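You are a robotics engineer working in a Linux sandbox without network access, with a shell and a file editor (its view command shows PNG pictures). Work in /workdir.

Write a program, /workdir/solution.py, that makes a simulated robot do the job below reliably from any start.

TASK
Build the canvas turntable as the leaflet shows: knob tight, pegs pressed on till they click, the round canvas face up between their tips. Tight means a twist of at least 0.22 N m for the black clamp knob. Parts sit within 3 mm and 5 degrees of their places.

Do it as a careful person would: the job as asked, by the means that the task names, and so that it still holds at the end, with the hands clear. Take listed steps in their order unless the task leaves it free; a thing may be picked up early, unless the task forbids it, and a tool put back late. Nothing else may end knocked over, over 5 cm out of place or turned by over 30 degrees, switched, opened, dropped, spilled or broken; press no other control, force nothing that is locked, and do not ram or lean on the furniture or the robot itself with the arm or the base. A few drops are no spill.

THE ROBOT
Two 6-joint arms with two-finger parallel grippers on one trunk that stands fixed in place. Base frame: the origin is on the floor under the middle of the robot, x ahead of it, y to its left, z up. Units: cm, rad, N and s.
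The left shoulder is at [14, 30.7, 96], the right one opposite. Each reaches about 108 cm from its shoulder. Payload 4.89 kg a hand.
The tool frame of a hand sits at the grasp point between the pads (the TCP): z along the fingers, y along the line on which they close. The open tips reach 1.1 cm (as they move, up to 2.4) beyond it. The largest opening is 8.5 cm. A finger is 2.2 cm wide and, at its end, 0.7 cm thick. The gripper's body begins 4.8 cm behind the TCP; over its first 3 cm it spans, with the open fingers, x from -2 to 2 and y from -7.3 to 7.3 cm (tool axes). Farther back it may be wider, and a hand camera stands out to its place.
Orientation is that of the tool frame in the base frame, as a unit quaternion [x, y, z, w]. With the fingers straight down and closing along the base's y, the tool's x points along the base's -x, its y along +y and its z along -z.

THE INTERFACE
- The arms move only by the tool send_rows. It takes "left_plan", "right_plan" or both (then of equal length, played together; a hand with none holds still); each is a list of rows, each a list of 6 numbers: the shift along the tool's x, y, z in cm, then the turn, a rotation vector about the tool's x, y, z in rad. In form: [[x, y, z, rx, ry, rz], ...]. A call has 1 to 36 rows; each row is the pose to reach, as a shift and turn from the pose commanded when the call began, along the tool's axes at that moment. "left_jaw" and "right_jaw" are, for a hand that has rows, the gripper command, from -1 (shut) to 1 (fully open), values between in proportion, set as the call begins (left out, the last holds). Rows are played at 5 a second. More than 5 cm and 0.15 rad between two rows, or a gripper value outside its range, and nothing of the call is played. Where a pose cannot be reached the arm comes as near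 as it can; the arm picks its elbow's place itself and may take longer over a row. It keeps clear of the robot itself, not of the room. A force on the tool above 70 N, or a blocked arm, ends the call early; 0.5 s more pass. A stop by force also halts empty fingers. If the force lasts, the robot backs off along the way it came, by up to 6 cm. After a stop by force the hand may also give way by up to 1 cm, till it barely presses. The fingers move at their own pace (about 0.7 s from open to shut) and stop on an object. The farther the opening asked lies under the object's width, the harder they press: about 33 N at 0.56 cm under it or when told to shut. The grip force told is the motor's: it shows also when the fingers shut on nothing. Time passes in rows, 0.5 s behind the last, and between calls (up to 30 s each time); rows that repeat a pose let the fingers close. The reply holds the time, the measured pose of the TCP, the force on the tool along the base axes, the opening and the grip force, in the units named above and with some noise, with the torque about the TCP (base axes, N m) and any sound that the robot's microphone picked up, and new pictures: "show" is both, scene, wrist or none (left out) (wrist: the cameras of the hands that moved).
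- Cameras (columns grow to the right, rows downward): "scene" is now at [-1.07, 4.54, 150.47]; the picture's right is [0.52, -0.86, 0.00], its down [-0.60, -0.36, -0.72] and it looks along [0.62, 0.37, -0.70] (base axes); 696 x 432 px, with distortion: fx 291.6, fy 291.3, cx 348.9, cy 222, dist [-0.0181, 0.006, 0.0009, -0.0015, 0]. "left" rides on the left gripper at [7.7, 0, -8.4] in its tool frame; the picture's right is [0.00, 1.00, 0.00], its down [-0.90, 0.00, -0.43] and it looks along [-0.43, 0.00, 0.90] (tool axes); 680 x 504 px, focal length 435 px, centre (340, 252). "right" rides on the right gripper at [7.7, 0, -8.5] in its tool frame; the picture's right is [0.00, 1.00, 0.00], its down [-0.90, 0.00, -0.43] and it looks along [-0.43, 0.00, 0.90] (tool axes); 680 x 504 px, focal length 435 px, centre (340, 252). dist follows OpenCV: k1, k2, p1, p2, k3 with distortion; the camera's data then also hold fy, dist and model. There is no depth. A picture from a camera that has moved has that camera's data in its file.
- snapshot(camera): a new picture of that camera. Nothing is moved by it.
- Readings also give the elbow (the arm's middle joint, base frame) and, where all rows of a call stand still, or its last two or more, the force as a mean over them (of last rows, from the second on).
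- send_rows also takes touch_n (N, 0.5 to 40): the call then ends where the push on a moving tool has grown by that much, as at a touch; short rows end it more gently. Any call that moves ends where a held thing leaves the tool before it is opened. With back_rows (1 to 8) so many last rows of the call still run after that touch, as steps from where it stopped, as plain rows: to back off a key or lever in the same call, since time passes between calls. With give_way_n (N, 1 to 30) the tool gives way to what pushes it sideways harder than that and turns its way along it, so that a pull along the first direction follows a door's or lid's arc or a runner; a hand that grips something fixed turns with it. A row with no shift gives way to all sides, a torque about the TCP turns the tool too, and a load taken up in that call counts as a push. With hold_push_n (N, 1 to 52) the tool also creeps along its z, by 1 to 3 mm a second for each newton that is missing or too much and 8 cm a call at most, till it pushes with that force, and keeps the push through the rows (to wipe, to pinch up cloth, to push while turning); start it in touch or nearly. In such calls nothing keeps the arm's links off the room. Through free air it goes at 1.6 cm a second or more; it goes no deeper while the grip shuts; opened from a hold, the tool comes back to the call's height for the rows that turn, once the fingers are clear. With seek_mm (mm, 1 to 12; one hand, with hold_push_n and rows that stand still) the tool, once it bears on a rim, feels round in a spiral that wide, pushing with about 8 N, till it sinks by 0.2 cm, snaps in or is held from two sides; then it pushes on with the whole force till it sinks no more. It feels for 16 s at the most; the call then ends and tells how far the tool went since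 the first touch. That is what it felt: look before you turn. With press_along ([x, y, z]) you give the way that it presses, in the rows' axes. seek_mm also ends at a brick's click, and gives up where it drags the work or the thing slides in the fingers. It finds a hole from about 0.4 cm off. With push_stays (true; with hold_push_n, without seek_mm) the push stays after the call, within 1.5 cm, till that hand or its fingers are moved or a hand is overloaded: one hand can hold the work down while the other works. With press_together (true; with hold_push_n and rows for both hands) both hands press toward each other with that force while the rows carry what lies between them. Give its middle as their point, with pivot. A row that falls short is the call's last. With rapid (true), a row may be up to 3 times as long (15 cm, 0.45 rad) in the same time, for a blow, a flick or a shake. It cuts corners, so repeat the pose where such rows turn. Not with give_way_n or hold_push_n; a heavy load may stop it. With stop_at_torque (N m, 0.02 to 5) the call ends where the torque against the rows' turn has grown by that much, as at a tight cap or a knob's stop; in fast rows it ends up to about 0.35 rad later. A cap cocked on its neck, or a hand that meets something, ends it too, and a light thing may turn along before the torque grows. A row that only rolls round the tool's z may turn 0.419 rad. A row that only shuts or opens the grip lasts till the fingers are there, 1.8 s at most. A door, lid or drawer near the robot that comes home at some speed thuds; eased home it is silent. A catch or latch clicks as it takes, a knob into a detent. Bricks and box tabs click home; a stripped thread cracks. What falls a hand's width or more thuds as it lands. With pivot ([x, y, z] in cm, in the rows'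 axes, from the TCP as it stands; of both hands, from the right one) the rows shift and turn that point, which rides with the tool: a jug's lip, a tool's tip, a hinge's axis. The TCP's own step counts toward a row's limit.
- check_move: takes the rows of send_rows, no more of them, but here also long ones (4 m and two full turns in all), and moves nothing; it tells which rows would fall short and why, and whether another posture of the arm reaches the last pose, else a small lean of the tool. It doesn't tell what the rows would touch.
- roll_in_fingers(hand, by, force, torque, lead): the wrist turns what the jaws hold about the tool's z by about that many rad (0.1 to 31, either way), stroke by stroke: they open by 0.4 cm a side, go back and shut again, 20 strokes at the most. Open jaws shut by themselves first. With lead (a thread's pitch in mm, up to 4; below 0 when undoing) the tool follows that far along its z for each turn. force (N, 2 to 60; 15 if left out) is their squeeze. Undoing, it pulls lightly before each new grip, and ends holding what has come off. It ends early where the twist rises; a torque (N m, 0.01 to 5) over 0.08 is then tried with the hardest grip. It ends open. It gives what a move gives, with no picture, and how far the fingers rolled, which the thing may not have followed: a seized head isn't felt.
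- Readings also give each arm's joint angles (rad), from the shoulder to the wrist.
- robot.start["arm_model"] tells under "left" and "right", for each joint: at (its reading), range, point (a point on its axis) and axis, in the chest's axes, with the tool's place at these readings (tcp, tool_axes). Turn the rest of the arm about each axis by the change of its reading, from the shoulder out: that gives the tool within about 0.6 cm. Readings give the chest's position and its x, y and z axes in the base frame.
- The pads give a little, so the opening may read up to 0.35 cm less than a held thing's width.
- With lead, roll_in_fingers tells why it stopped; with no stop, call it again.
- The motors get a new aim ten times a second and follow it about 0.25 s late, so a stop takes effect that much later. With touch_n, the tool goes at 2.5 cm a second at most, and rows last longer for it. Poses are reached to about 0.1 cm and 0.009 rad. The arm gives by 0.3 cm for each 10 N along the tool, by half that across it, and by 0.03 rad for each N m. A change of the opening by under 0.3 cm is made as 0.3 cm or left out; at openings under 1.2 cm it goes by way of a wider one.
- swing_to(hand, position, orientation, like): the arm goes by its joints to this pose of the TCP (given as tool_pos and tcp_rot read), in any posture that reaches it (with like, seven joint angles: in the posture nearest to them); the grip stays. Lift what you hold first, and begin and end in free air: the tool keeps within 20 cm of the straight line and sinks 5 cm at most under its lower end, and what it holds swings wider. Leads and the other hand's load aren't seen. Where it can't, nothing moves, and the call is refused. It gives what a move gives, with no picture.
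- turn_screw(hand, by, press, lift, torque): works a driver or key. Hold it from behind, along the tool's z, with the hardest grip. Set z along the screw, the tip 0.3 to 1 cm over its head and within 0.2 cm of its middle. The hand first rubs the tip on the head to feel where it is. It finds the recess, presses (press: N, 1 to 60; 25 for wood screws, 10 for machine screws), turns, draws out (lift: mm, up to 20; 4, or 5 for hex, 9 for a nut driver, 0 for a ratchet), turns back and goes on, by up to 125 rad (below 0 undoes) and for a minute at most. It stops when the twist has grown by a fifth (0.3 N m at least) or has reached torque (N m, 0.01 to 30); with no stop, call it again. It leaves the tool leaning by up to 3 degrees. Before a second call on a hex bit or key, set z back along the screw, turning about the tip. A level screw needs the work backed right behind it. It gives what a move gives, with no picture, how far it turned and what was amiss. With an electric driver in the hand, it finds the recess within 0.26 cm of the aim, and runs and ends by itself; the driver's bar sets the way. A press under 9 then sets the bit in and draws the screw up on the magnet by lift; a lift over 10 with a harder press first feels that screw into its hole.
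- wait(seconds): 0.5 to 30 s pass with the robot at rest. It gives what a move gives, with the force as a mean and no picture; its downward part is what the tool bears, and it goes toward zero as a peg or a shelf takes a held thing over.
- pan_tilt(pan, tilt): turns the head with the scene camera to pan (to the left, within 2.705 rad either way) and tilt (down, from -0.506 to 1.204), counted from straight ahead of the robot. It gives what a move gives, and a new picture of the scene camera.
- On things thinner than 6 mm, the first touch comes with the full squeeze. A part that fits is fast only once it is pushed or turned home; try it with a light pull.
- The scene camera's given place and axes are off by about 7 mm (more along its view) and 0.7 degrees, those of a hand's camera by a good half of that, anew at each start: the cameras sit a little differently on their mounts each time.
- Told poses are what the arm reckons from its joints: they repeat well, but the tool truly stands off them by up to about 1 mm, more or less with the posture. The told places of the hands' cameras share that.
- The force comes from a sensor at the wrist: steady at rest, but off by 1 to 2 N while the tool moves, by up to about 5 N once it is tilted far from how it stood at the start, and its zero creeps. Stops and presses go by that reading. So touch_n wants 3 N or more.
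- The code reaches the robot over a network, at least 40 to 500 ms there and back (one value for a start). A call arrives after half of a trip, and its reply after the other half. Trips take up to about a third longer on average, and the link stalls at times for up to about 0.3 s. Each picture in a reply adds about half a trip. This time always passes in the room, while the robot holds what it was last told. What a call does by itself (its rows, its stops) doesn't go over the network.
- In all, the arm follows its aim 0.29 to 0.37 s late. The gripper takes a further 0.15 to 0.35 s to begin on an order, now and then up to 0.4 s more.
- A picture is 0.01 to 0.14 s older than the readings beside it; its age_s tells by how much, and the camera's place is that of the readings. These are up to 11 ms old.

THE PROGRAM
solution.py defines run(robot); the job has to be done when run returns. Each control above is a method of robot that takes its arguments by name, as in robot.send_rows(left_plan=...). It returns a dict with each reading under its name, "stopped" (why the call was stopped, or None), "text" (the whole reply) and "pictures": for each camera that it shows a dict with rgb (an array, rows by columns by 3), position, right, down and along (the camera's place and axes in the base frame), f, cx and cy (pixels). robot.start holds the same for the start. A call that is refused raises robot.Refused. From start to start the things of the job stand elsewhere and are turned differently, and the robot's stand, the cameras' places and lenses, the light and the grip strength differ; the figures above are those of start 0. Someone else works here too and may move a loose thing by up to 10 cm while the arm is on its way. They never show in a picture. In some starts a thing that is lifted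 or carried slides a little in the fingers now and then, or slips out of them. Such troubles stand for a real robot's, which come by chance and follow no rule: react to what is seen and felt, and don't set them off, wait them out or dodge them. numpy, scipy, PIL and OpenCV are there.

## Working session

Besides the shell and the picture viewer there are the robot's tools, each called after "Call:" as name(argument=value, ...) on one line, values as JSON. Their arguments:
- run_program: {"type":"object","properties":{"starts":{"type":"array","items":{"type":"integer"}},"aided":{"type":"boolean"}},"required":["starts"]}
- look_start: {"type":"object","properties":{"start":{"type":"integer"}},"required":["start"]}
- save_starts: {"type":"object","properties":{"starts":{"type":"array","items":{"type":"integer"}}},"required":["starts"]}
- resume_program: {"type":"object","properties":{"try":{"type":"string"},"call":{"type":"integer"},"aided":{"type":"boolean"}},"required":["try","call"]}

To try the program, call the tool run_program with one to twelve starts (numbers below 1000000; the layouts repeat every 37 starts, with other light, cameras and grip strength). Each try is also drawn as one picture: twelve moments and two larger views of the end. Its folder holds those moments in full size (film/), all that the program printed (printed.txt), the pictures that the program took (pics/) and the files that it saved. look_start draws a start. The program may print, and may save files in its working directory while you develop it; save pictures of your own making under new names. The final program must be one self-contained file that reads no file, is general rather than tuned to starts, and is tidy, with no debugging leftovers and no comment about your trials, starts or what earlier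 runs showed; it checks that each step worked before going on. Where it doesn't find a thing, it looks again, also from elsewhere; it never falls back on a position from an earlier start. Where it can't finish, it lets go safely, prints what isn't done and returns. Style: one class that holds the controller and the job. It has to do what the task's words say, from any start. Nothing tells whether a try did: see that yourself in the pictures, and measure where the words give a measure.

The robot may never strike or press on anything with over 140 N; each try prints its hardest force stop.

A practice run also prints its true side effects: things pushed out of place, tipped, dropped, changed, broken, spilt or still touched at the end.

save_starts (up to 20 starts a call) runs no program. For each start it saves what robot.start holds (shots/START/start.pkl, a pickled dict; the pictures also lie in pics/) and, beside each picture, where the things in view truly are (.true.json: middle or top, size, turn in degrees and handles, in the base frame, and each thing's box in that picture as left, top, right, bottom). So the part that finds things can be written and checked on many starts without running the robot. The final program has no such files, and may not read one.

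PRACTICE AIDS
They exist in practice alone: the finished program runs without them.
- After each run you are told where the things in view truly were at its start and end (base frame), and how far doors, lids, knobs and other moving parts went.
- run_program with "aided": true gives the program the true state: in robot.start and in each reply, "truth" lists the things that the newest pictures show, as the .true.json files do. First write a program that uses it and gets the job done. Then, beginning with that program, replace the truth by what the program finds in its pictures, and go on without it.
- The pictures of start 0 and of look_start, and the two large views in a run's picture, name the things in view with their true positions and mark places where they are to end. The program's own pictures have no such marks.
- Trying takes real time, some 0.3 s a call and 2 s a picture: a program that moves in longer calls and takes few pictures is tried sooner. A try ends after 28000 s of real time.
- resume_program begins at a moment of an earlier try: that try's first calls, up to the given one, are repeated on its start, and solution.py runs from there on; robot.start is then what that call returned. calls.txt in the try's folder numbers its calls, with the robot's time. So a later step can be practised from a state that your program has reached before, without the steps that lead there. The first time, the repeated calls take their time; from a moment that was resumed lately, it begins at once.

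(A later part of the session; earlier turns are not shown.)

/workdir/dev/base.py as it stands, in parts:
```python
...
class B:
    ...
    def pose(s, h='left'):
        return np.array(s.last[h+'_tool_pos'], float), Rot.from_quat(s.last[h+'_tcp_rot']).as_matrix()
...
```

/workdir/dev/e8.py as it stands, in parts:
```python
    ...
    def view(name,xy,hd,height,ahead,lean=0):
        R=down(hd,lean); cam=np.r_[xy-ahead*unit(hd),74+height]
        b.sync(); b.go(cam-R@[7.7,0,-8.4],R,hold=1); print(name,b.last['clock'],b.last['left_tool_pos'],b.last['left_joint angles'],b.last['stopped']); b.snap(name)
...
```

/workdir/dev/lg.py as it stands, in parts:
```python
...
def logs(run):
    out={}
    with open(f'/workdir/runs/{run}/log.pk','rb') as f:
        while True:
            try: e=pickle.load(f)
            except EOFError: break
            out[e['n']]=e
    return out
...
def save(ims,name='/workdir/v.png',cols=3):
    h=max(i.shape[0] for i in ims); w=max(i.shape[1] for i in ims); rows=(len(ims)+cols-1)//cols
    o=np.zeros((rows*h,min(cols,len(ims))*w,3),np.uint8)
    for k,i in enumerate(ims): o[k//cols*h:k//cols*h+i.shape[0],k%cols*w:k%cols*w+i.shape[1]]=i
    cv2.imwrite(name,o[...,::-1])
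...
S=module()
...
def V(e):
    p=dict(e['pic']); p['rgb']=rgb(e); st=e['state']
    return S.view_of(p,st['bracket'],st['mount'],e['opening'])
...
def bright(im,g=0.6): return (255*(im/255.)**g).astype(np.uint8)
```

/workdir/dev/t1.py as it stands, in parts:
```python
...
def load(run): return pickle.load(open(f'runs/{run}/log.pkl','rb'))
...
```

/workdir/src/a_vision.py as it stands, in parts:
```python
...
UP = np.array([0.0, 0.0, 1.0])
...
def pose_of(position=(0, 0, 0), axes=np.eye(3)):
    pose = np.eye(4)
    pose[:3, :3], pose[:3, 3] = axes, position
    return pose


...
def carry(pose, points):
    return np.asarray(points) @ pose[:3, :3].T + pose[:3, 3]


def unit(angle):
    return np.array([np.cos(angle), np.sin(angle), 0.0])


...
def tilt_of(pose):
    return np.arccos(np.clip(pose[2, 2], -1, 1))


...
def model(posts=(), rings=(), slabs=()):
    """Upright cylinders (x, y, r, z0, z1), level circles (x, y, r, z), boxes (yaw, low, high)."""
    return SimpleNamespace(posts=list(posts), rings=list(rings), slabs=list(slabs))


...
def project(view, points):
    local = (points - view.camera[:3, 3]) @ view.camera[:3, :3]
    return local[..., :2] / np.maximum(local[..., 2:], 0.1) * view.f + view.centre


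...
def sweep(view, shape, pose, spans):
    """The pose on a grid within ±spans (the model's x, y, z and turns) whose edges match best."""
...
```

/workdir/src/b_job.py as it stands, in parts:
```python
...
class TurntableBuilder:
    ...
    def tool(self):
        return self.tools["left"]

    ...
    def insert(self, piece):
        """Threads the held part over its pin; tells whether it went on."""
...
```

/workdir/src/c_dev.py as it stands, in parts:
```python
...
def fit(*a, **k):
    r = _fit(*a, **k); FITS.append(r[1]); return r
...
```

View /workdir/v.png

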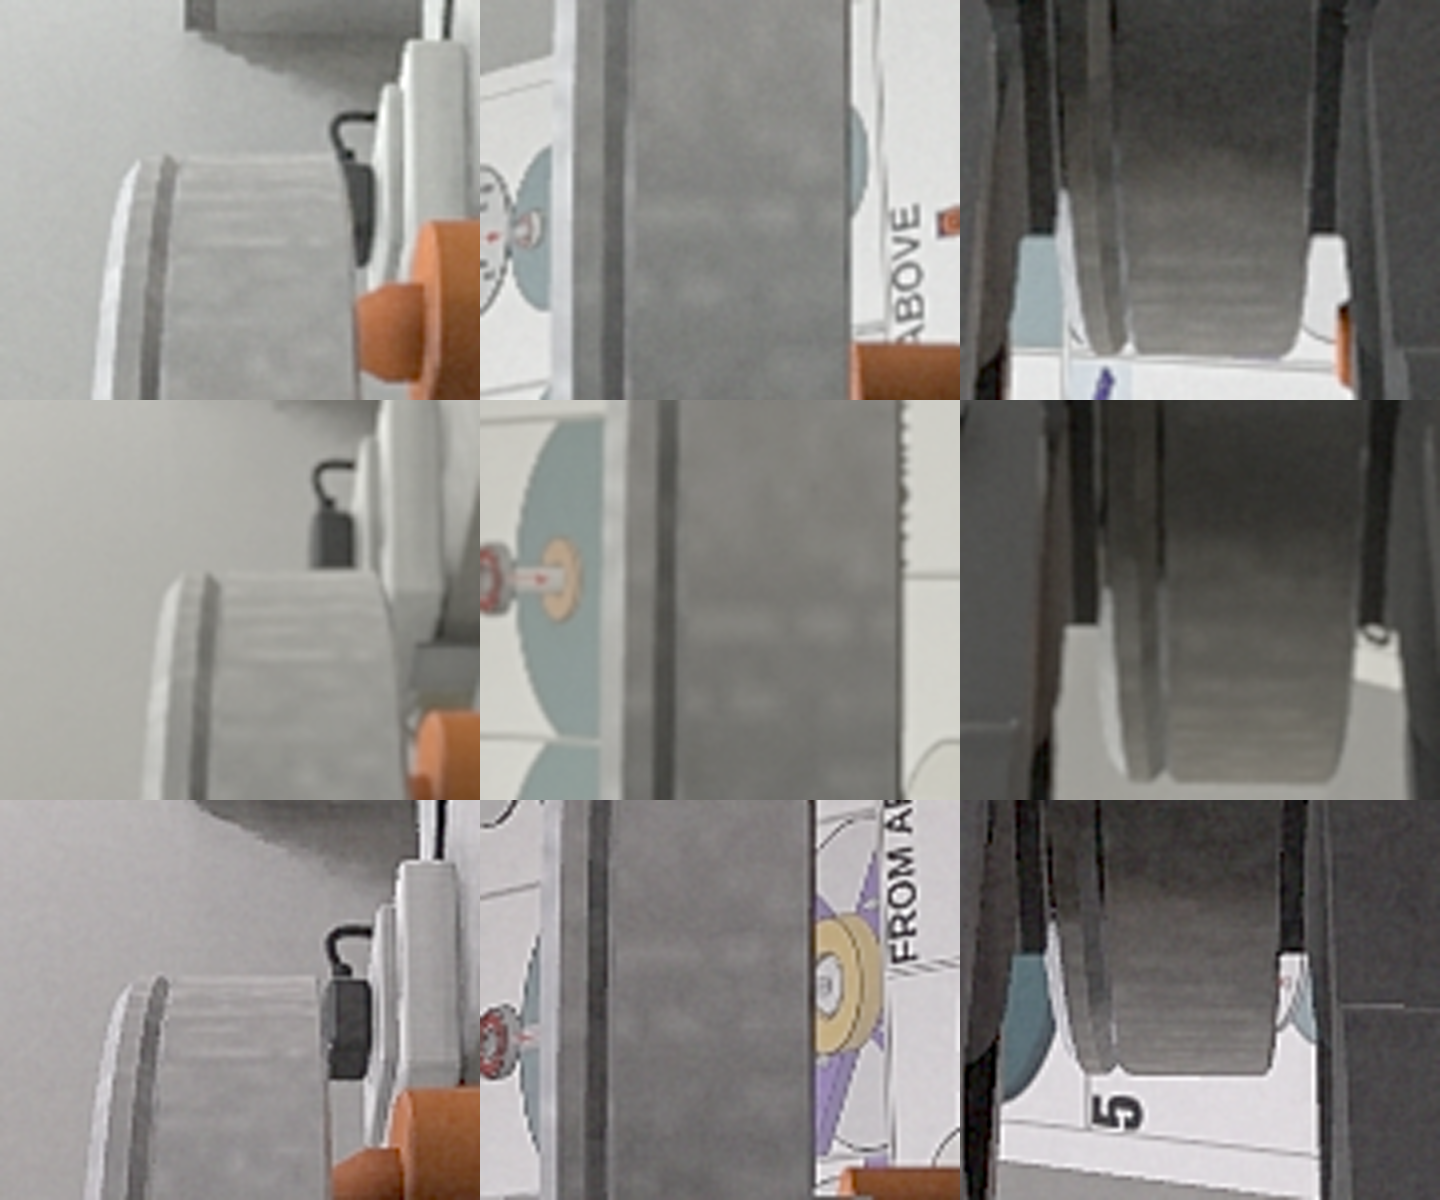

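```bash
cd /workdir && cat > /tmp/a.py <<'E'
import sys; sys.path.insert(0,'/workdir/dev')
from lg import *
import matplotlib
E
python3 /tmp/a.py; cat > /tmp/a.py <<'E'
import sys,pickle; sys.path.insert(0,'/workdir/dev')
from lg import *
D=[]
for s in (39,40,44,45,46,47,50):
    run=f'014_start{s}'; L=logs(run)
    ns=[n for n,e in L.items() if e['state']['held'] and e['state']['held'].name=='canvas']
    for n in ns:
        e=L[n]; v=V(e); t=[t for t in e['truth'] if t['name']=='round blank canvas'][0]
        loc=S.carry(np.linalg.inv(v.tool),t['centre'])
        cam=np.linalg.inv(v.tool)@v.camera
        print(s,n,'true in tool',loc,'tilt',t['tilt'],'cam',cam[:3,3], 'f',round(v.f,1))
        D.append((s,n,e))
pickle.dump(D,open('/tmp/canv.pk','wb'))
E
python3 /tmp/a.py
```

```text
39 325 true in tool [-0.1  -0.02  6.78] tilt 2 cam [ 7.57 -0.29 -8.25] f 435.4
39 327 true in tool [-0.17 -0.07  6.76] tilt 3 cam [ 7.57 -0.29 -8.25] f 435.4
39 329 true in tool [-0.11 -0.05  6.77] tilt 2 cam [ 7.57 -0.29 -8.25] f 435.4
39 331 true in tool [-0.1  -0.05  6.74] tilt 2 cam [ 7.57 -0.29 -8.25] f 435.4
40 336 true in tool [-0.09 -0.09  6.43] tilt 2 cam [ 7.84  0.24 -9.26] f 435.4
40 338 true in tool [ 0.04 -0.05  6.34] tilt 2 cam [ 7.84  0.24 -9.26] f 435.4
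40 340 true in tool [ 0.03 -0.04  6.41] tilt 2 cam [ 7.84  0.24 -9.26] f 435.4
40 342 true in tool [-0.06 -0.04  6.43] tilt 2 cam [ 7.84  0.24 -9.26] f 435.4
44 451 true in tool [0.16 0.1  6.46] tilt 2 cam [ 8.01  0.29 -8.92] f 435.4
44 453 true in tool [0.16 0.12 6.62] tilt 2 cam [ 8.01  0.29 -8.92] f 435.4
44 455 true in tool [0.17 0.16 6.56] tilt 2 cam [ 8.01  0.29 -8.92] f 435.4
44 457 true in tool [0.18 0.17 6.54] tilt 1 cam [ 8.01  0.29 -8.92] f 435.4
45 322 true in tool [0.08 0.09 6.58] tilt 2 cam [ 7.76  0.15 -8.33] f 435.4
45 324 true in tool [0.04 0.11 6.69] tilt 2 cam [ 7.76  0.15 -8.33] f 435.4
45 326 true in tool [0.11 0.11 6.65] tilt 1 cam [ 7.76  0.15 -8.33] f 435.4
45 328 true in tool [0.1  0.16 6.62] tilt 2 cam [ 7.76  0.15 -8.33] f 435.4
46 339 true in tool [0.07 0.07 6.82] tilt 2 cam [ 7.62 -0.25 -7.86] f 435.4
46 341 true in tool [0.08 0.1  6.91] tilt 2 cam [ 7.62 -0.25 -7.86] f 435.4
46 343 true in tool [0.06 0.1  6.83] tilt 1 cam [ 7.62 -0.25 -7.86] f 435.4
46 345 true in tool [0.09 0.08 6.86] tilt 1 cam [ 7.62 -0.25 -7.86] f 435.4
47 359 true in tool [-0.09 -0.03  6.81] tilt 2 cam [ 8.17 -0.09 -8.64] f 435.4
47 361 true in tool [-0.03  0.01  6.81] tilt 1 cam [ 8.17 -0.09 -8.64] f 435.4
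47 363 true in tool [-0.08  0.03  6.76] tilt 1 cam [ 8.17 -0.09 -8.64] f 435.4
47 365 true in tool [-0.03 -0.01  6.8 ] tilt 2 cam [ 8.17 -0.09 -8.64] f 435.4
50 331 true in tool [-0.02  0.06  6.65] tilt 2 cam [ 8.1   0.4  -8.39] f 435.4
50 333 true in tool [-0.03  0.09  6.73] tilt 1 cam [ 8.1   0.4  -8.39] f 435.4
50 335 true in tool [-0.    0.06  6.72] tilt 1 cam [ 8.1   0.4  -8.39] f 435.4
50 337 true in tool [0.   0.08 6.71] tilt 1 cam [ 8.1   0.4  -8.39] f 435.4Traceback (most recent call last):
  File "/tmp/a.py", line 3, in <module>
    import matplotlib
ModuleNotFoundError: No module named 'matplotlib'
```

```bash
cd /workdir && cat > /tmp/b.py <<'E'
import sys,pickle; sys.path.insert(0,'/workdir/dev')
from lg import *
from scipy.ndimage import gaussian_filter1d
globals().update({k:getattr(S,k) for k in 'carry project unit UP fit sweep model nudged pose_of'.split()})
D=pickle.load(open('/tmp/canv.pk','rb'))
ims=[]
def ends(view,pose,dbg=None):
    radius=7.6
    eye=carry(np.linalg.inv(pose),view.camera[:3,3])*(1,1,0)
    middle,half=np.arctan2(-eye[1],-eye[0]),np.arcsin(radius/np.linalg.norm(eye))
    offs=np.arange(-0.12,0.12,0.0005); out=[]
    for side in (-1,1):
        angles=middle+side*(half+offs)
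        rays=eye+radius/np.tan(half)*np.c_[np.cos(angles),np.sin(angles),0*angles]
        px=project(view,carry(pose,rays+np.linspace(0.05,1.55,40)[:,None,None]*UP)).astype(np.float32)
        strip=cv2.remap(24*np.sqrt(view.smooth+4),px,None,cv2.INTER_CUBIC,borderMode=cv2.BORDER_REPLICATE)
        bands=gaussian_filter1d(strip.reshape(10,4,-1,3).mean(1),2,axis=1,order=1)
        sl=np.linalg.norm(bands,axis=2)/0.25
        ev=(sl**2/(sl**2+(1.5*view.noise)**2)).mean(0)
        ev=ev*np.sqrt(sl).mean(0)**0.5
        k=(ev*np.exp(-0.5*(offs/0.08)**2)).argmax(); out.append(angles[k])
        if dbg is not None:
            im=bright(cv2.remap(view.smooth,px,None,cv2.INTER_CUBIC).clip(0,255).astype(np.uint8)); g=np.zeros((40,len(offs),3),np.uint8)
            for i,x in enumerate(ev): g[max(0,39-int(x*20)):,i]=(255,0,0) if i==k else 200
            dbg.append(np.vstack([im,g]))
    c=eye+radius/np.sin((out[1]-out[0])/2)*unit(np.mean(out))
    return pose@pose_of(c)
shape=S.model([(0,0,7.6,0,1.2)],[(0,0,7.48,1.6),(0,0,7.6,1.33),(0,0,7.6,1.48)])
for s,n,e in D:
    v=V(e); t=[t for t in e['truth'] if t['name']=='round blank canvas'][0]
    g=e['state']['held'].grip.copy(); g[:3,3]=(0,0.8,6.65)
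    g0=[x for x in D if x[0]==s][0][2]['state']['held'].grip; g[:3,:3]=g0[:3,:3]
    p=v.tool@g
    p=sweep(v,shape,p,[0,0,0.25,0.04,0.04,0]); p,sup=fit(v,shape,p,[0,0,0.1,0.02,0.02,0])
    p=ends(v,p,ims)
    p,sup=fit(v,shape,p,[0,0,0.1,0.02,0.02,0])
    c=carry(p,[0,0,0.8]); B=np.linalg.inv(v.tool)
    print(s,n,'sup %.2f'%sup,carry(B,c),'err',carry(B,c)-carry(B,t['centre']),'tilt %.1f'%np.degrees(S.tilt_of(p)),t['tilt'],'noise %.2f'%v.noise)
save(ims[:32],cols=2); save(ims[32:],'/workdir/v2.png',cols=2)
E
python3 /tmp/b.py
```

```text
39 325 sup 0.53 [-0.14 -0.21  6.52] err [-0.04 -0.19 -0.26] tilt 1.0 2 noise 1.21
39 327 sup 0.55 [-0.21 -0.21  6.57] err [-0.04 -0.14 -0.18] tilt 1.2 3 noise 1.26
39 329 sup 0.50 [-0.32 -0.21  6.65] err [-0.22 -0.16 -0.12] tilt 0.6 2 noise 1.47
39 331 sup 0.52 [-0.16 -0.21  6.53] err [-0.05 -0.16 -0.2 ] tilt 0.7 2 noise 1.50
40 336 sup 0.42 [ 0.05 -0.24  6.43] err [ 0.14 -0.15 -0.  ] tilt 1.4 2 noise 2.27
40 338 sup 0.55 [-0.02 -0.28  6.5 ] err [-0.05 -0.23  0.16] tilt 1.3 2 noise 2.54
40 340 sup 0.40 [-0.01 -0.28  6.49] err [-0.04 -0.24  0.08] tilt 2.3 2 noise 2.69
40 342 sup 0.49 [-0.01 -0.3   6.51] err [ 0.05 -0.25  0.08] tilt 1.5 2 noise 2.79
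44 451 sup 0.48 [0.04 0.01 6.42] err [-0.12 -0.09 -0.04] tilt 0.3 2 noise 2.49
44 453 sup 0.52 [-0.05 -0.01  6.5 ] err [-0.21 -0.14 -0.12] tilt 1.6 2 noise 2.71
44 455 sup 0.53 [-0.05  0.    6.5 ] err [-0.22 -0.16 -0.06] tilt 1.4 2 noise 2.83
44 457 sup 0.52 [-0.04  0.    6.5 ] err [-0.22 -0.17 -0.03] tilt 1.8 1 noise 3.05
45 322 sup 0.57 [ 0.01 -0.06  6.49] err [-0.07 -0.16 -0.09] tilt 1.0 2 noise 1.94
45 324 sup 0.58 [-0.06 -0.06  6.53] err [-0.1  -0.16 -0.16] tilt 1.4 2 noise 2.05
45 326 sup 0.50 [-0.06 -0.05  6.36] err [-0.16 -0.17 -0.3 ] tilt 0.9 1 noise 2.32
45 328 sup 0.55 [-0.06 -0.04  6.53] err [-0.16 -0.2  -0.09] tilt 0.1 2 noise 2.37
46 339 sup 0.58 [0.03 0.1  6.75] err [-0.04  0.03 -0.07] tilt 1.9 2 noise 1.18
46 341 sup 0.60 [-0.01  0.11  6.78] err [-0.09  0.01 -0.13] tilt 1.5 2 noise 1.20
46 343 sup 0.60 [0.02 0.11 6.75] err [-0.04  0.01 -0.08] tilt 0.9 1 noise 1.42
46 345 sup 0.60 [0.02 0.1  6.77] err [-0.06  0.02 -0.08] tilt 0.8 1 noise 1.39
47 359 sup 0.55 [-0.03 -0.04  6.72] err [ 0.05 -0.   -0.09] tilt 0.6 2 noise 2.17
47 361 sup 0.51 [-0.12 -0.04  6.68] err [-0.09 -0.04 -0.12] tilt 0.4 1 noise 2.36
47 363 sup 0.48 [-0.11 -0.03  6.52] err [-0.03 -0.06 -0.23] tilt 0.2 1 noise 2.62
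47 365 sup 0.49 [-0.12 -0.03  6.66] err [-0.08 -0.02 -0.13] tilt 0.7 2 noise 2.70
50 331 sup 0.69 [-0.1   0.16  6.56] err [-0.08  0.1  -0.1 ] tilt 1.7 2 noise 2.18
50 333 sup 0.73 [-0.1   0.2   6.56] err [-0.07  0.11 -0.17] tilt 0.9 1 noise 2.28
50 335 sup 0.66 [-0.1   0.18  6.54] err [-0.09  0.12 -0.17] tilt 0.7 1 noise 2.55
50 337 sup 0.65 [-0.19  0.14  6.62] err [-0.2   0.06 -0.09] tilt 0.9 1 noise 2.65
```

View /workdir/v.png

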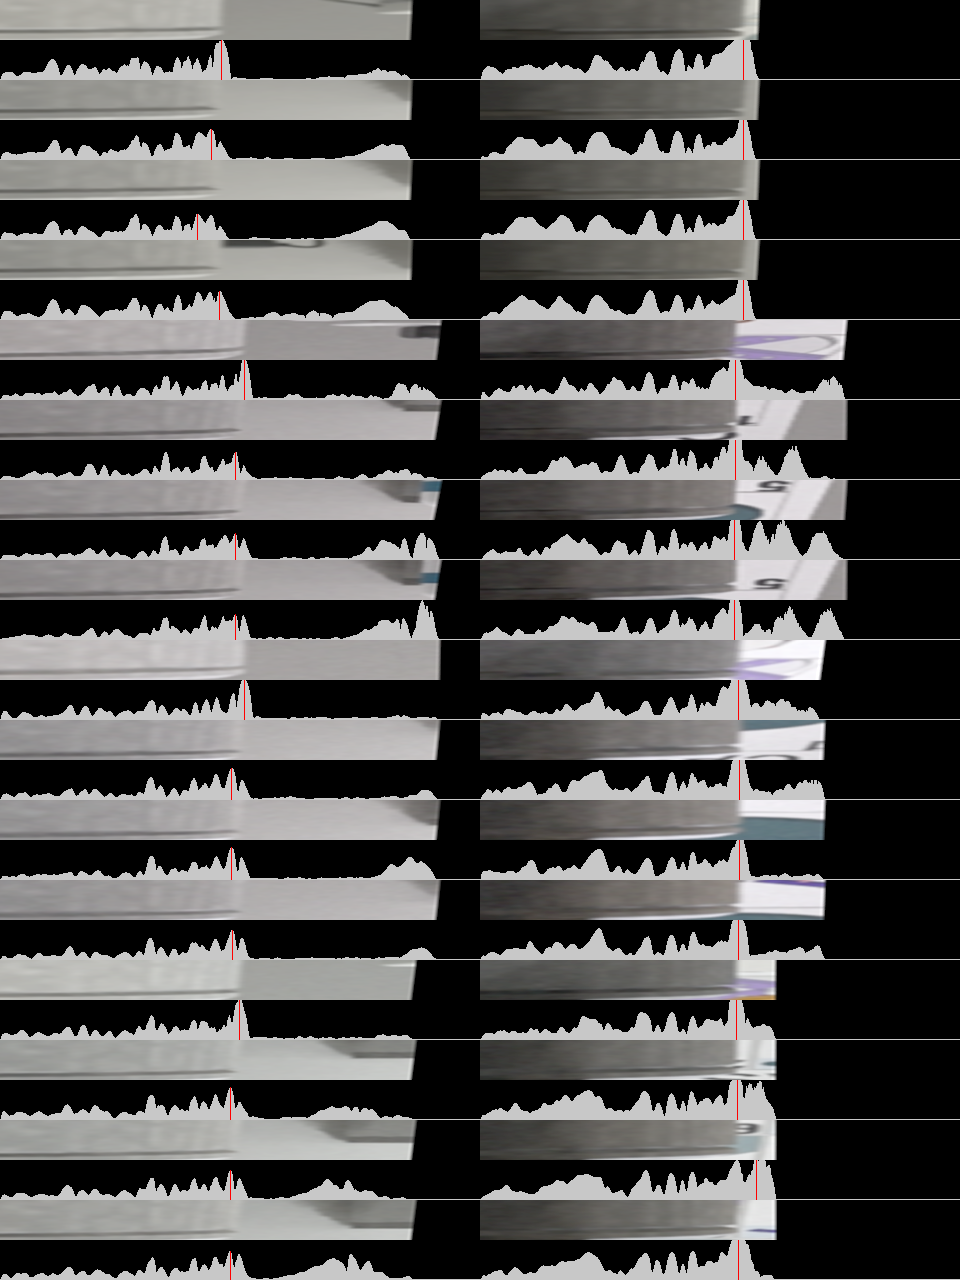

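```bash
cd /workdir && for s in 39 40 41 43 44 45 46 47 48 49 50 51; do echo "--- $s"; grep -n -E "thud|left the tool|FAILED|LOST" runs/014_start$s/trace.txt | sed -E 's/F\[[^]]*\] Mz[-0-9.]* //; s/j7 [-0-9.]*//' | cut -c1-210 | head -12; done
```

```text
--- 39
495:===== canvas FAILED@339
--- 40
30:#27 t66.3 move<pick<add n6  l[41.12, 81.6, 81.85] w2.47  stopped in row 5 (left hand): the held thing left the tool; the commanded pose is now the measured one
32:    measure_grip (~) -> False sup [] LOST
35:===== washer FAILED@29
510:===== canvas FAILED@350
--- 41
59:#45 t89.4 move<pick<add n6  l[71.75, 32.95, 81.37] w0.0  stopped in row 6 (left hand): the held thing left the tool; the commanded pose is now the measured one
61:    measure_grip (~) -> False sup [] LOST
64:===== bearing FAILED@47
144:===== bearing FAILED@103
217:#153 t432.3 travel<put_back<add n11  l[71.72, 32.69, 86.76] w0.0  heard: thud stopped in row 8 (left hand): the held thing left the tool; the commanded pose is now the measured one
233:    r = f(self, *a); line = f"{a[0] if a else 'canvas'}{'' if r else ' FAILED'}@{self.robot.n}"; say('=====', line); print(line, end=' ')
--- 43
56:===== bearing FAILED@40
134:===== bearing FAILED@94
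213:===== bearing FAILED@149
289:===== bearing FAILED@201
366:===== bearing FAILED@254
--- 44
128:===== bearing FAILED@91
204:===== bearing FAILED@143
481:#330 t788.4 move<pick<add n6  l[67.67, 27.23, 82.29] w0.0  stopped in row 6 (left hand): the held thing left the tool; the commanded pose is now the measured one
483:    measure_grip (~) -> False sup [] LOST
486:===== peg FAILED@332
564:===== peg FAILED@385
677:===== canvas FAILED@465
--- 45
492:===== canvas FAILED@336
--- 46
441:===== peg FAILED@299
517:===== canvas FAILED@353
--- 47
222:===== ring FAILED@140
547:===== canvas FAILED@373
--- 48
127:===== bearing FAILED@90
205:===== bearing FAILED@144
281:===== bearing FAILED@196
358:===== bearing FAILED@249
434:===== bearing FAILED@301
--- 49
223:===== ring FAILED@141
--- 50
256:===== knob FAILED@162
505:===== canvas FAILED@345
--- 51
127:===== bearing FAILED@90
203:===== bearing FAILED@142
280:===== bearing FAILED@195
358:===== bearing FAILED@249
436:===== bearing FAILED@303
```

```bash
cd /workdir && f(){ sed -E 's/Mz[-0-9.]* //; s/j7 [-0-9.]*//' | cut -c1-200; }; echo 40; sed -n 22,42p runs/014_start40/trace.txt | f; echo 43; sed -n 48,60p runs/014_start43/trace.txt | f; echo 44; sed -n 476,564p runs/014_start44/trace.txt | grep -v LOOK| f | head -50
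```

```text
40
#20 t54.0 travel<find<pick n23 {'left_jaw': 0.18} l[38.39, 79.93, 89.94] F[0.1, -0.4, 0.1] w5.04 
#21 t56.2 travel<find<pick n7 {'left_jaw': 0.18} l[40.37, 83.29, 88.31] F[0.2, -0.7, 0.3] w5.04 
#22 LOOK find<pick<add
    find (washer) -> P[41.41 81.52 75.7 ] yaw0.0 tilt0.0 sup [0.74 0.85 0.56 0.83] ([41.2, 81.4, 75.9], -40.0, 0)
#23 t59.1 travel<pick<add n6  l[41.07, 81.68, 81.43] F[0.1, 0.2, 0.5] w5.04 
#24 LOOK pick<add
#25 t62.5 move<pick<add n10 {'touch_n': 5} l[41.1, 81.63, 77.89] F[0.0, -0.4, 0.5] w5.04 
#26 t64.8 set_opening<pick<add n1 {'left_jaw': -1.0} l[41.09, 81.63, 77.91] F[-0.1, -0.2, 0.4] w3.59 
#27 t66.3 move<pick<add n6  l[41.12, 81.6, 81.85] F[-0.2, 0.0, -0.3] w2.47  stopped in row 5 (left hand): the held thing left the tool; the commanded pose is now the measured one
#28 LOOK pick<add
    measure_grip (~) -> False sup [] LOST
#29 t68.4 move<put_back<pick n4  l[41.09, 81.56, 87.87] F[0.2, 0.1, -0.2] w0.0 
    pick (washer) -> False sup [0.85 0.56 0.83 0.73] 
===== washer FAILED@29
#30 t71.1 travel<overlook<find n9 {'left_jaw': 1.0} l[41.6, 82.12, 110.18] F[0.3, -0.8, 0.7] w8.48 
#31 LOOK overlook<find<pick
#32 t74.8 travel<find<pick n9 {'left_jaw': 0.18} l[40.66, 83.95, 87.47] F[0.2, 0.0, 0.5] w4.99 
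#33 LOOK find<pick<add
    find (washer) -> P[41.36 81.47 75.7 ] yaw0.0 tilt0.0 sup [0.78 0.82 0.55 0.83] ([41.2, 81.4, 75.9], -39.0, 0)
#34 t77.6 travel<pick<add n6  l[41.17, 81.65, 81.46] F[-0.2, -0.2, 0.5] w4.99 
#35 LOOK pick<add
43
    seated ((washer 3.00 0.00 0.00)) -> True sup [0.91 0.87] [([61.7, 54.9, 77.2], -150.0, 0)]
===== washer@36
#37 t90.7 travel<find<pick n9 {'left_jaw': 0.08} l[73.9, 32.69, 87.45] F[-0.3, 0.1, -0.3] w4.56 
#38 LOOK find<pick<add
    find (bearing) -> P[71.58 32.57 74.9 ] yaw0.0 tilt0.0 sup [0.86 0.82 0.83 0.85] ([71.6, 32.4, 75.4], -41.0, 0)
#39 t93.5 travel<pick<add n5  l[71.57, 32.63, 80.84] F[0.4, 0.2, -0.4] w4.56 
#40 LOOK pick<add
    pick (bearing) -> False sup [0.82 0.83 0.85 0.07] 
===== bearing FAILED@40
#41 t96.1 travel<find<pick n5 {'left_jaw': 0.08} l[73.81, 32.68, 87.32] F[-0.1, 0.0, -0.3] w4.56 
#42 LOOK find<pick<add
#43 t98.6 travel<find<pick n4 {'left_jaw': 0.08} l[79.29, 37.62, 87.46] F[0.3, -0.2, -0.5] w4.56 
#44 LOOK find<pick<add
44
    find (peg) -> P[67.63 27.25 74.9 ] yaw0.0 tilt0.0 sup [0.62 0.24 0.73 0.74] ([67.6, 27.1, 77.2], -43.0, 0)
#326 t781.1 travel<pick<add n7  l[67.73, 27.26, 83.69] F[0.1, -0.2, 0.8] w3.76 
#328 t784.9 move<pick<add n13 {'touch_n': 5} l[67.66, 27.18, 78.25] F[0.1, -0.6, 0.1] w3.76 
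#329 t786.3 set_opening<pick<add n1 {'left_jaw': -1.0} l[67.66, 27.19, 78.26] F[-0.2, -0.2, 0.6] w2.39 
#330 t788.4 move<pick<add n6  l[67.67, 27.23, 82.29] F[0.1, -0.5, -0.1] w0.0  stopped in row 6 (left hand): the held thing left the tool; the commanded pose is now the measured one
    measure_grip (~) -> False sup [] LOST
#332 t790.4 move<put_back<pick n4  l[67.62, 27.22, 88.28] F[0.1, -0.5, 0.2] w0.0 
    pick (peg) -> False sup [0.24 0.73 0.74 0.74] 
===== peg FAILED@332
#333 t793.2 travel<overlook<find n10 {'left_jaw': 1.0} l[68.47, 27.57, 110.26] F[0.7, -0.3, 0.0] w8.51 
#335 t797.0 travel<find<pick n11 {'left_jaw': -0.11} l[69.9, 26.95, 86.52] F[0.6, -0.3, 0.6] w3.76 
    find (peg) -> P[67.8  27.38 74.9 ] yaw0.0 tilt0.0 sup [0.24 0.23 0.65 0.81] ([67.7, 27.2, 77.2], -33.0, 0)
#337 t800.0 travel<pick<add n8  l[67.82, 27.38, 83.63] F[0.5, -0.5, 0.4] w3.76 
#339 t803.9 move<pick<add n13 {'touch_n': 5} l[67.86, 27.37, 78.3] F[0.4, -0.8, 0.6] w3.76 
#340 t805.5 set_opening<pick<add n1 {'left_jaw': -1.0} l[67.86, 27.37, 78.31] F[0.4, -0.5, 0.9] w2.32 
#341 t807.5 move<pick<add n6  l[67.84, 27.36, 82.24] F[0.1, -0.4, 0.3] w2.32 
    measure_grip (~) -> True sup [0.63 0.65] grip [0.02 0.23 3.41] tilt [ 0.3 -0.2] at [67.82 27.57 78.83] true ([67.7, 27.4, 81.2], -32.0, 0)
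    pick (peg) -> True sup [0.81 0.78 0.63 0.65] 
#343 t811.5 travel<look_at_turntable<insert n14  l[69.15, 59.01, 94.69] F[0.3, -0.8, 0.5] w2.32 
    measure_grip (~) -> True sup [0.64 0.67] grip [0.02 0.23 3.41] tilt [ 0.3 -0.2] at [69.13 59.18 91.3 ] true ([69.0, 59.0, 93.7], -7.0, 0)
    follow (~) -> True sup [0.72] P[63.93 54.99 74.  ] yaw9.8 tilt0.0 true [([63.8, 54.8, 77.2], -53.0, 0)] [([63.9, 54.8, 81.4], -35.0, 0)]
    target (~ (peg 8.00 8.30 0.79)) -> P[68.67 61.78 82.  ] yaw9.8 tilt0.0 sup [0.72] 
#345 t816.5 move<insert<add n6 {'touch_n': 8} l[68.64, 61.5, 86.96] F[0.0, -0.5, 0.2] w2.32 
    measure_grip (~) -> True sup [0.66 0.66] grip [0.05 0.24 3.41] tilt [ 0.3 -0.2] at [68.58 61.7  83.55] true ([68.5, 61.5, 85.9], -6.0, 0)
#347 t820.2 insert<add n16 {'touch_n': 4} l[68.78, 61.66, 86.11] F[0.4, -0.1, 1.4] w2.32  stopped in row 12 (left hand): the force on the tool changed by as much as was asked; the commanded pose now l
#348 t822.0 push<insert<add n5 {'hold_push_n': 10} l[68.8, 61.73, 85.77] F[1.3, 1.0, 7.5] w2.32 
#349 t839.0 push<insert<add n5 {'hold_push_n': 10, 'seek_mm': 2} l[68.85, 61.71, 85.48] F[-0.5, -1.1, 8.9] w2.32  the left tool went since the first touch: [0.04, -0.01, -0.28]
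#350 t840.4 ease_off<insert<add n3  l[68.83, 61.71, 85.52] F[0.2, -1.0, 3.8] w2.32 
#351 t841.8 ease_off<insert<add n3  l[68.83, 61.72, 85.55] F[0.1, -0.6, 1.3] w2.32 
    insert ((peg 8.00 8.30 0.79)) -> True sup [0.72 0.72 0.66 0.66] 82.14
#352 t844.0 push<click_peg<add n6 {'hold_push_n': 28} l[68.94, 61.71, 85.0] F[-2.4, -4.2, 22.3] w2.32  heard: snap
#353 t845.4 ease_off<click_peg<add n3  l[68.87, 61.71, 85.05] F[-1.2, -3.0, 8.7] w2.32 
#354 t846.8 ease_off<click_peg<add n3  l[68.88, 61.69, 85.09] F[-0.8, -1.3, 4.0] w2.32 
#355 t848.2 ease_off<click_peg<add n3  l[68.86, 61.71, 85.12] F[0.0, -0.7, 1.1] w2.32 
#356 t849.6 set_opening<release<add n1 {'left_jaw': -0.13} l[68.86, 61.7, 85.12] F[0.3, -0.5, 0.4] w3.69 
#357 t851.8 travel<seated<add n7  l[68.95, 58.93, 94.81] F[0.1, -0.2, 0.1] w3.69 
    follow (~) -> True sup [0.7] P[63.88 54.98 74.  ] yaw9.5 tilt0.0 true [([63.8, 54.8, 77.2], -53.0, 0)] [([63.8, 54.8, 81.4], -36.0, 0)]
    seated ((peg 8.00 8.30 0.79)) -> True sup [0.7  0.81] [([68.6, 61.5, 84.4], -6.0, 2), ([71.5, 23.4, 77.2], -43.0, 0), ([75.5, 19.7, 77.2], -43.0, 0), ([79.5, 16.1, 77.2], -43.0, 0)]
===== peg@358
#359 t856.0 travel<find<pick n14 {'left_jaw': -0.11} l[73.94, 23.43, 87.29] F[0.2, -0.6, 0.1] w3.69 
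    find (peg) -> P[71.62 23.59 74.9 ] yaw0.0 tilt0.0 sup [0.24 0.84 0.31 0.75] ([71.5, 23.4, 77.2], -43.0, 0)
#361 t859.0 travel<pick<add n8  l[71.59, 23.62, 83.66] F[0.4, -0.8, 0.4] w3.69 
#363 t862.8 move<pick<add n13 {'touch_n': 5} l[71.62, 23.6, 78.28] F[0.4, -0.4, 0.4] w3.69 
#364 t864.4 set_opening<pick<add n1 {'left_jaw': -1.0} l[71.63, 23.6, 78.29] F[0.2, -0.5, 0.7] w2.36 
#365 t866.4 move<pick<add n6  l[71.64, 23.57, 82.31] F[0.4, -0.6, -0.1] w2.36 
    measure_grip (~) -> True sup [0.64 0.66] grip [-0.04  0.22  3.39] tilt [0.1 0.1] at [71.67 23.78 78.9 ] true ([71.6, 23.6, 81.2], -44.0, 0)
    pick (peg) -> True sup [0.75 0.75 0.64 0.66] 
#367 t870.6 travel<look_at_turntable<insert n15  l[63.14, 57.88, 94.76] F[0.4, 0.0, 0.0] w2.36 
    measure_grip (~) -> True sup [0.67 0.72] grip [-0.04  0.24  3.39] tilt [0.1 0.1] at [63.18 58.07 91.39] true ([63.1, 57.9, 93.7], -30.0, 0)
    follow (~) -> True sup [0.67] P[63.88 54.99 74.  ] yaw9.3 tilt0.0 true [([63.8, 54.8, 77.2], -53.0, 0)] [([63.8, 54.8, 81.4], -36.0, 0)]
```

```bash
cd /workdir && f(){ grep -v LOOK | sed -E 's/Mz[-0-9.]* //; s/j7 [-0-9.]*//; s/stopped in row ([0-9]+).*/STOP \1/' | cut -c1-190; }; echo 44; sed -n 538,575p runs/014_start44/trace.txt | f; echo 46; sed -n 434,441p runs/014_start46/trace.txt | f; echo 47; sed -n 216,222p runs/014_start47/trace.txt | f;  echo 50; sed -n 250,256p runs/014_start50/trace.txt | f
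```

```text
44
    follow (~) -> True sup [0.67] P[63.88 54.99 74.  ] yaw9.3 tilt0.0 true [([63.8, 54.8, 77.2], -53.0, 0)] [([63.8, 54.8, 81.4], -36.0, 0)]
    target (~ (peg 8.00 8.30 2.36)) -> P[57.17 59.82 82.  ] yaw9.3 tilt0.0 sup [0.68] 
#369 t876.4 move<insert<add n7 {'touch_n': 8} l[57.19, 59.55, 86.83] F[0.2, -0.6, 0.3] w2.36 
    measure_grip (~) -> True sup [0.66 0.66] grip [-0.01  0.21  3.39] tilt [0.1 0.1] at [57.21 59.76 83.45] true ([57.1, 59.5, 85.8], -30.0, 0)
#371 t880.2 insert<add n16 {'touch_n': 4} l[57.12, 59.73, 85.96] F[0.0, -0.4, 1.8] w2.36  STOP 13
#372 t882.0 push<insert<add n5 {'hold_push_n': 10} l[57.13, 59.8, 85.61] F[-3.1, 1.2, 6.6] w2.36 
#373 t883.4 ease_off<insert<add n3  l[57.11, 59.76, 85.63] F[-2.5, 1.2, 3.1] w2.36 
#374 t884.8 ease_off<insert<add n3  l[57.11, 59.71, 85.69] F[-2.0, 0.9, 2.5] w2.36 
    insert ((peg 8.00 8.30 2.36)) -> True sup [0.67 0.68 0.66 0.66] 82.3
#375 t886.8 push<click_peg<add n6 {'hold_push_n': 28} l[57.12, 59.81, 84.99] F[-8.8, 4.3, 26.1] w2.36  heard: snap
#376 t888.2 ease_off<click_peg<add n3  l[57.12, 59.73, 85.06] F[-4.3, 2.9, 9.3] w2.36 
#377 t889.6 ease_off<click_peg<add n3  l[57.11, 59.71, 85.1] F[-2.5, 1.8, 3.1] w2.36 
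#378 t891.0 ease_off<click_peg<add n3  l[57.12, 59.7, 85.2] F[-1.6, 1.3, 2.5] w2.36 
#379 t892.4 set_opening<release<add n1 {'left_jaw': -0.13} l[57.15, 59.59, 85.09] F[0.0, -0.4, 0.2] w3.72 
#380 t894.6 travel<seated<add n7  l[63.2, 57.9, 94.78] F[0.2, -0.8, 0.1] w3.72 
    follow (~) -> True sup [0.63] P[63.92 55.02 74.  ] yaw9.8 tilt0.0 true [([63.8, 54.8, 77.2], -53.0, 0)] [([63.9, 54.8, 81.4], -35.0, 0)]
    seated ((peg 8.00 8.30 2.36)) -> True sup [0.63 0.88] [([68.6, 61.5, 84.4], -6.0, 2), ([57.2, 59.6, 84.4], -31.0, 2), ([75.5, 19.7, 77.2], -43.0, 0), ([79.5, 16.1, 77.2], -43.0, 0)]
===== peg@381
#382 t899.0 travel<find<pick n15 {'left_jaw': -0.11} l[77.98, 19.76, 87.55] F[0.1, -0.4, 0.3] w3.72 
    find (peg) -> P[75.56 19.89 74.9 ] yaw0.0 tilt0.0 sup [0.74 0.24 0.26 0.72] ([75.5, 19.7, 77.2], -43.0, 0)
#384 t902.0 travel<pick<add n8  l[75.66, 19.91, 83.62] F[0.0, -0.6, 0.5] w3.72 
    pick (peg) -> False sup [0.24 0.26 0.72 0.06] 
===== peg FAILED@385
#386 t904.8 travel<find<pick n8 {'left_jaw': -0.11} l[77.77, 19.61, 87.42] F[0.0, -0.3, 0.4] w3.72 
#388 t907.8 travel<find<pick n8 {'left_jaw': -0.11} l[75.06, 26.25, 87.49] F[0.4, -0.6, 0.5] w3.72 
    find (peg) -> P[72.89 26.23 74.9 ] yaw0.0 tilt0.0 sup [0.75 0.22 0.26 0.8 ] ([72.8, 26.1, 77.2], -41.0, 0)
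#390 t910.8 travel<pick<add n8  l[72.94, 26.29, 83.62] F[0.3, -0.8, -0.1] w3.72 
#392 t914.6 move<pick<add n13 {'touch_n': 5} l[72.88, 26.21, 78.26] F[0.3, -0.1, 0.1] w3.72 
#393 t916.0 set_opening<pick<add n1 {'left_jaw': -1.0} l[72.88, 26.21, 78.26] F[0.2, -0.1, 0.3] w2.36 
#394 t918.0 move<pick<add n6  l[72.87, 26.25, 82.25] F[0.1, -0.7, -0.2] w2.36 
46
===== peg@295
#296 t661.5 travel<find<pick n14 {'left_jaw': -0.11} l[80.8, 15.49, 87.48] F[-0.3, 1.2, 0.9] w3.68 
    find (peg) -> P[78.52 15.89 74.9 ] yaw0.0 tilt0.0 sup [0.82 0.78 0.34 0.81] ([78.5, 15.8, 77.2], -46.0, 0)
#298 t664.5 travel<pick<add n8  l[78.53, 15.92, 83.66] F[-0.4, 1.3, 0.5] w3.68 
    pick (peg) -> False sup [0.78 0.34 0.81 0.08] 
===== peg FAILED@299
47
#137 t301.3 travel<find<pick n9 {'left_jaw': 0.69} l[79.36, 27.12, 87.43] F[-0.9, -0.7, 1.0] w7.23 
    find (ring) -> P[77.2  26.67 74.9 ] yaw0.0 tilt0.0 sup [0.24 0.24 0.68 0.75] ([77.1, 26.6, 75.5], -43.0, 0)
#139 t304.2 travel<pick<add n7  l[77.13, 26.65, 80.5] F[0.0, 0.0, 1.0] w7.23 
    pick (ring) -> False sup [0.24 0.68 0.75 0.08] 
===== ring FAILED@140
50
#159 t355.7 travel<find<pick n12 {'left_jaw': 0.29} l[85.54, 22.58, 87.46] F[0.3, 0.2, 0.4] w5.52 
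    find (knob) -> P[83.49 21.68 74.9 ] yaw0.0 tilt0.0 sup [0.   0.17 0.72 0.8 ] ([83.5, 21.6, 75.8], -46.0, 0)
#161 t359.0 travel<pick<add n7  l[83.52, 21.7, 81.05] F[0.6, 0.3, 0.1] w5.52 
    pick (knob) -> False sup [0.17 0.72 0.8  0.06] 
===== knob FAILED@162
```

```bash
cd /workdir && f(){ grep -v LOOK | sed -E 's/Mz[-0-9.]* //; s/j7 [-0-9.]*//; s/stopped in row ([0-9]+).*/STOP \1/' | cut -c1-170; }; echo 46; awk '/===== peg@235/{p=1} /===== peg@270/{p=0} p' runs/014_start46/trace.txt | f | sed -n 10,44p
```

```text
46
#244 t531.5 travel<look_at_turntable<insert n15  l[58.95, 54.9, 94.9] F[0.5, 0.6, 0.2] w2.4 
    measure_grip (~) -> True sup [0.61 0.77] grip [-0.03  0.13  3.35] tilt [-0.2  0. ] at [58.98 55.03 91.56] true ([58.9, 54.9, 93.9], -14.0, 0)
    follow (~) -> True sup [0.69] P[59.92 52.11 74.  ] yaw12.9 tilt0.0 true [([59.9, 52.0, 77.2], -27.0, 0)] [([59.9, 52.0, 81.4], -32.0, 0)]
    target (~ (peg 8.00 8.30 2.36)) -> P[52.88 56.5  82.  ] yaw12.9 tilt0.0 sup [0.69] 
#246 t537.4 move<insert<add n7 {'touch_n': 8} l[52.93, 56.34, 86.82] F[-0.3, 1.0, 0.2] w2.4 
    measure_grip (~) -> True sup [0.62 0.71] grip [-0.01  0.11  3.35] tilt [-0.2  0. ] at [52.96 56.41 83.49] true ([52.9, 56.3, 85.8], -14.0, 0)
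#248 t541.1 insert<add n16 {'touch_n': 4} l[52.8, 56.47, 86.03] F[0.5, 0.8, 1.0] w2.4  STOP 13
#249 t543.0 push<insert<add n5 {'hold_push_n': 10} l[52.74, 56.51, 85.65] F[-4.0, 2.2, 7.5] w2.4 
#250 t544.4 ease_off<insert<add n3  l[52.74, 56.47, 85.72] F[-2.1, 1.8, 2.7] w2.4 
#251 t545.9 ease_off<insert<add n3  l[52.74, 56.47, 85.72] F[-2.2, 2.1, 2.7] w2.4 
#252 t547.4 ease_off<insert<add n3  l[52.83, 56.48, 85.83] F[-1.2, 1.4, 2.1] w2.4 
    insert ((peg 8.00 8.30 2.36)) -> False sup [0.69 0.69 0.62 0.71] 82.48
#253 t549.3 move<add n5  l[52.85, 56.39, 88.78] F[0.0, 0.7, -0.1] w2.4 
#254 t551.4 travel<look_at_turntable<insert n6  l[59.04, 54.96, 94.79] F[-0.4, 1.1, 0.5] w2.4 
    measure_grip (~) -> True sup [0.59 0.72] grip [-0.03  0.13  3.35] tilt [-0.2  0. ] at [59.04 55.08 91.47] true ([59.0, 55.0, 93.8], -14.0, 0)
    follow (~) -> True sup [0.7] P[59.98 52.1  74.  ] yaw13.1 tilt0.0 true [([59.9, 52.0, 77.2], -27.0, 0)] [([60.0, 52.0, 81.4], -31.0, 0)]
    target (~ (peg 8.00 8.30 2.36)) -> P[52.96 56.46 82.  ] yaw13.1 tilt0.0 sup [0.7] 
#256 t557.3 move<insert<add n7 {'touch_n': 8} l[52.9, 56.34, 86.85] F[0.0, 1.6, 0.3] w2.4 
    measure_grip (~) -> True sup [0.69 0.69] grip [-0.01  0.11  3.35] tilt [-0.2  0. ] at [52.93 56.4  83.5 ] true ([52.9, 56.3, 85.8], -14.0, 0)
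#258 t560.6 insert<add n16 {'touch_n': 4} l[52.9, 56.41, 86.15] F[-0.7, 1.5, 1.6] w2.4  STOP 11
#259 t562.5 push<insert<add n5 {'hold_push_n': 10} l[52.8, 56.49, 85.75] F[-5.5, 4.5, 6.6] w2.4 
#260 t579.5 push<insert<add n5 {'hold_push_n': 10, 'seek_mm': 2} l[52.72, 56.66, 85.39] F[-0.5, 0.5, 10.0] w2.4  the left tool went since the first touch: [-0.1, 0.17, -0
#261 t581.0 ease_off<insert<add n3  l[52.73, 56.68, 85.43] F[1.0, -0.6, 3.8] w2.4 
#262 t582.5 ease_off<insert<add n3  l[52.72, 56.67, 85.47] F[1.6, -0.6, 0.8] w2.4 
    insert ((peg 8.00 8.30 2.36)) -> True sup [0.7  0.7  0.69 0.69] 82.12
#263 t584.6 push<click_peg<add n6 {'hold_push_n': 28} l[52.67, 56.69, 85.15] F[-2.6, -0.1, 25.7] w2.4 
#264 t586.7 push<click_peg<add n6 {'hold_push_n': 40} l[52.68, 56.76, 84.77] F[-5.5, -0.6, 39.0] w2.4  heard: snap
#265 t588.1 ease_off<click_peg<add n3  l[52.7, 56.71, 84.91] F[0.9, -0.6, 11.9] w2.4 
#266 t589.6 ease_off<click_peg<add n3  l[52.68, 56.63, 84.98] F[1.7, 0.2, 4.9] w2.4 
#267 t591.1 ease_off<click_peg<add n3  l[52.69, 56.65, 85.01] F[3.0, -0.8, 1.3] w2.4 
#268 t592.6 set_opening<release<add n1 {'left_jaw': -0.13} l[52.69, 56.65, 85.0] F[0.2, 1.0, 0.4] w3.71 
#269 t594.9 travel<seated<add n7  l[59.03, 54.92, 94.75] F[0.0, 1.5, 0.3] w3.71 
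    follow (~) -> True sup [0.66] P[59.98 52.16 74.  ] yaw12.9 tilt0.0 true [([59.9, 52.0, 77.2], -27.0, 0)] [([60.0, 52.0, 81.4], -32.0, 0)]
    seated ((peg 8.00 8.30 2.36)) -> True sup [0.66 0.92] [([64.3, 59.0, 84.4], -17.0, 1), ([53.0, 56.5, 84.4], -15.0, 2), ([74.7, 19.7, 77.2], -46.0, 0), ([78.5, 15.8, 7
```

```bash
cd /workdir && cat > dev/ins.py <<'E'
import sys,re,glob,numpy as np
names=sys.argv[2].split(',')
for f in sorted(glob.glob(f'/workdir/runs/{sys.argv[1]}*/trace.txt')):
    at=None; line=''; out=[]
    for l in open(f):
        m=re.search(r'measure_grip.* grip \[(.*?)\]',l)
        if m: g=[float(x) for x in m.group(1).split()]
        m=re.search(r'target \(~ \((\w+) \S+ \S+ (\S+)\)',l)
        if m: name=m.group(1); bear=float(m.group(2)); line=f'{name}{round(np.degrees(bear))}'
        m=re.search(r'^#\d+ t\S+ (insert<add|push<\w+|lower<\w+|press\w*<\w+).* l\[(.*?)\] F\[(.*?)\]',l)
        if m and line:
            p=[float(x) for x in m.group(2).split(',')]; F=[float(x) for x in m.group(3).split(',')]
            line+=f" | {'S' if 'seek' in l else ''}{p[2]-g[2]:.2f} {F[0]:.0f},{F[1]:.0f},{F[2]:.0f}{'*' if 'snap' in l else ''}"
        if ('=====' in l or 'move<add ' in l) and line:
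            if name in names: out.append(line)
            line=''
    print(f.split('/')[-2]); print('  '+'\n  '.join(out[:int(sys.argv[3]) if len(sys.argv)>3 else 9]))
E
python3 dev/ins.py 014 peg | grep -v '^  $'; python3 dev/ins.py 014 washer,bearing,platter 3
```

```text
Traceback (most recent call last):
  File "/workdir/dev/ins.py", line 9, in <module>
    if m: name=m.group(1); bear=float(m.group(2)); line=f'{name}{round(np.degrees(bear))}'
                                ~~~~~^^^^^^^^^^^^
ValueError: could not convert string to float: '0.00)'
Traceback (most recent call last):
  File "/workdir/dev/ins.py", line 9, in <module>
    if m: name=m.group(1); bear=float(m.group(2)); line=f'{name}{round(np.degrees(bear))}'
                                ~~~~~^^^^^^^^^^^^
ValueError: could not convert string to float: '0.00)'
```

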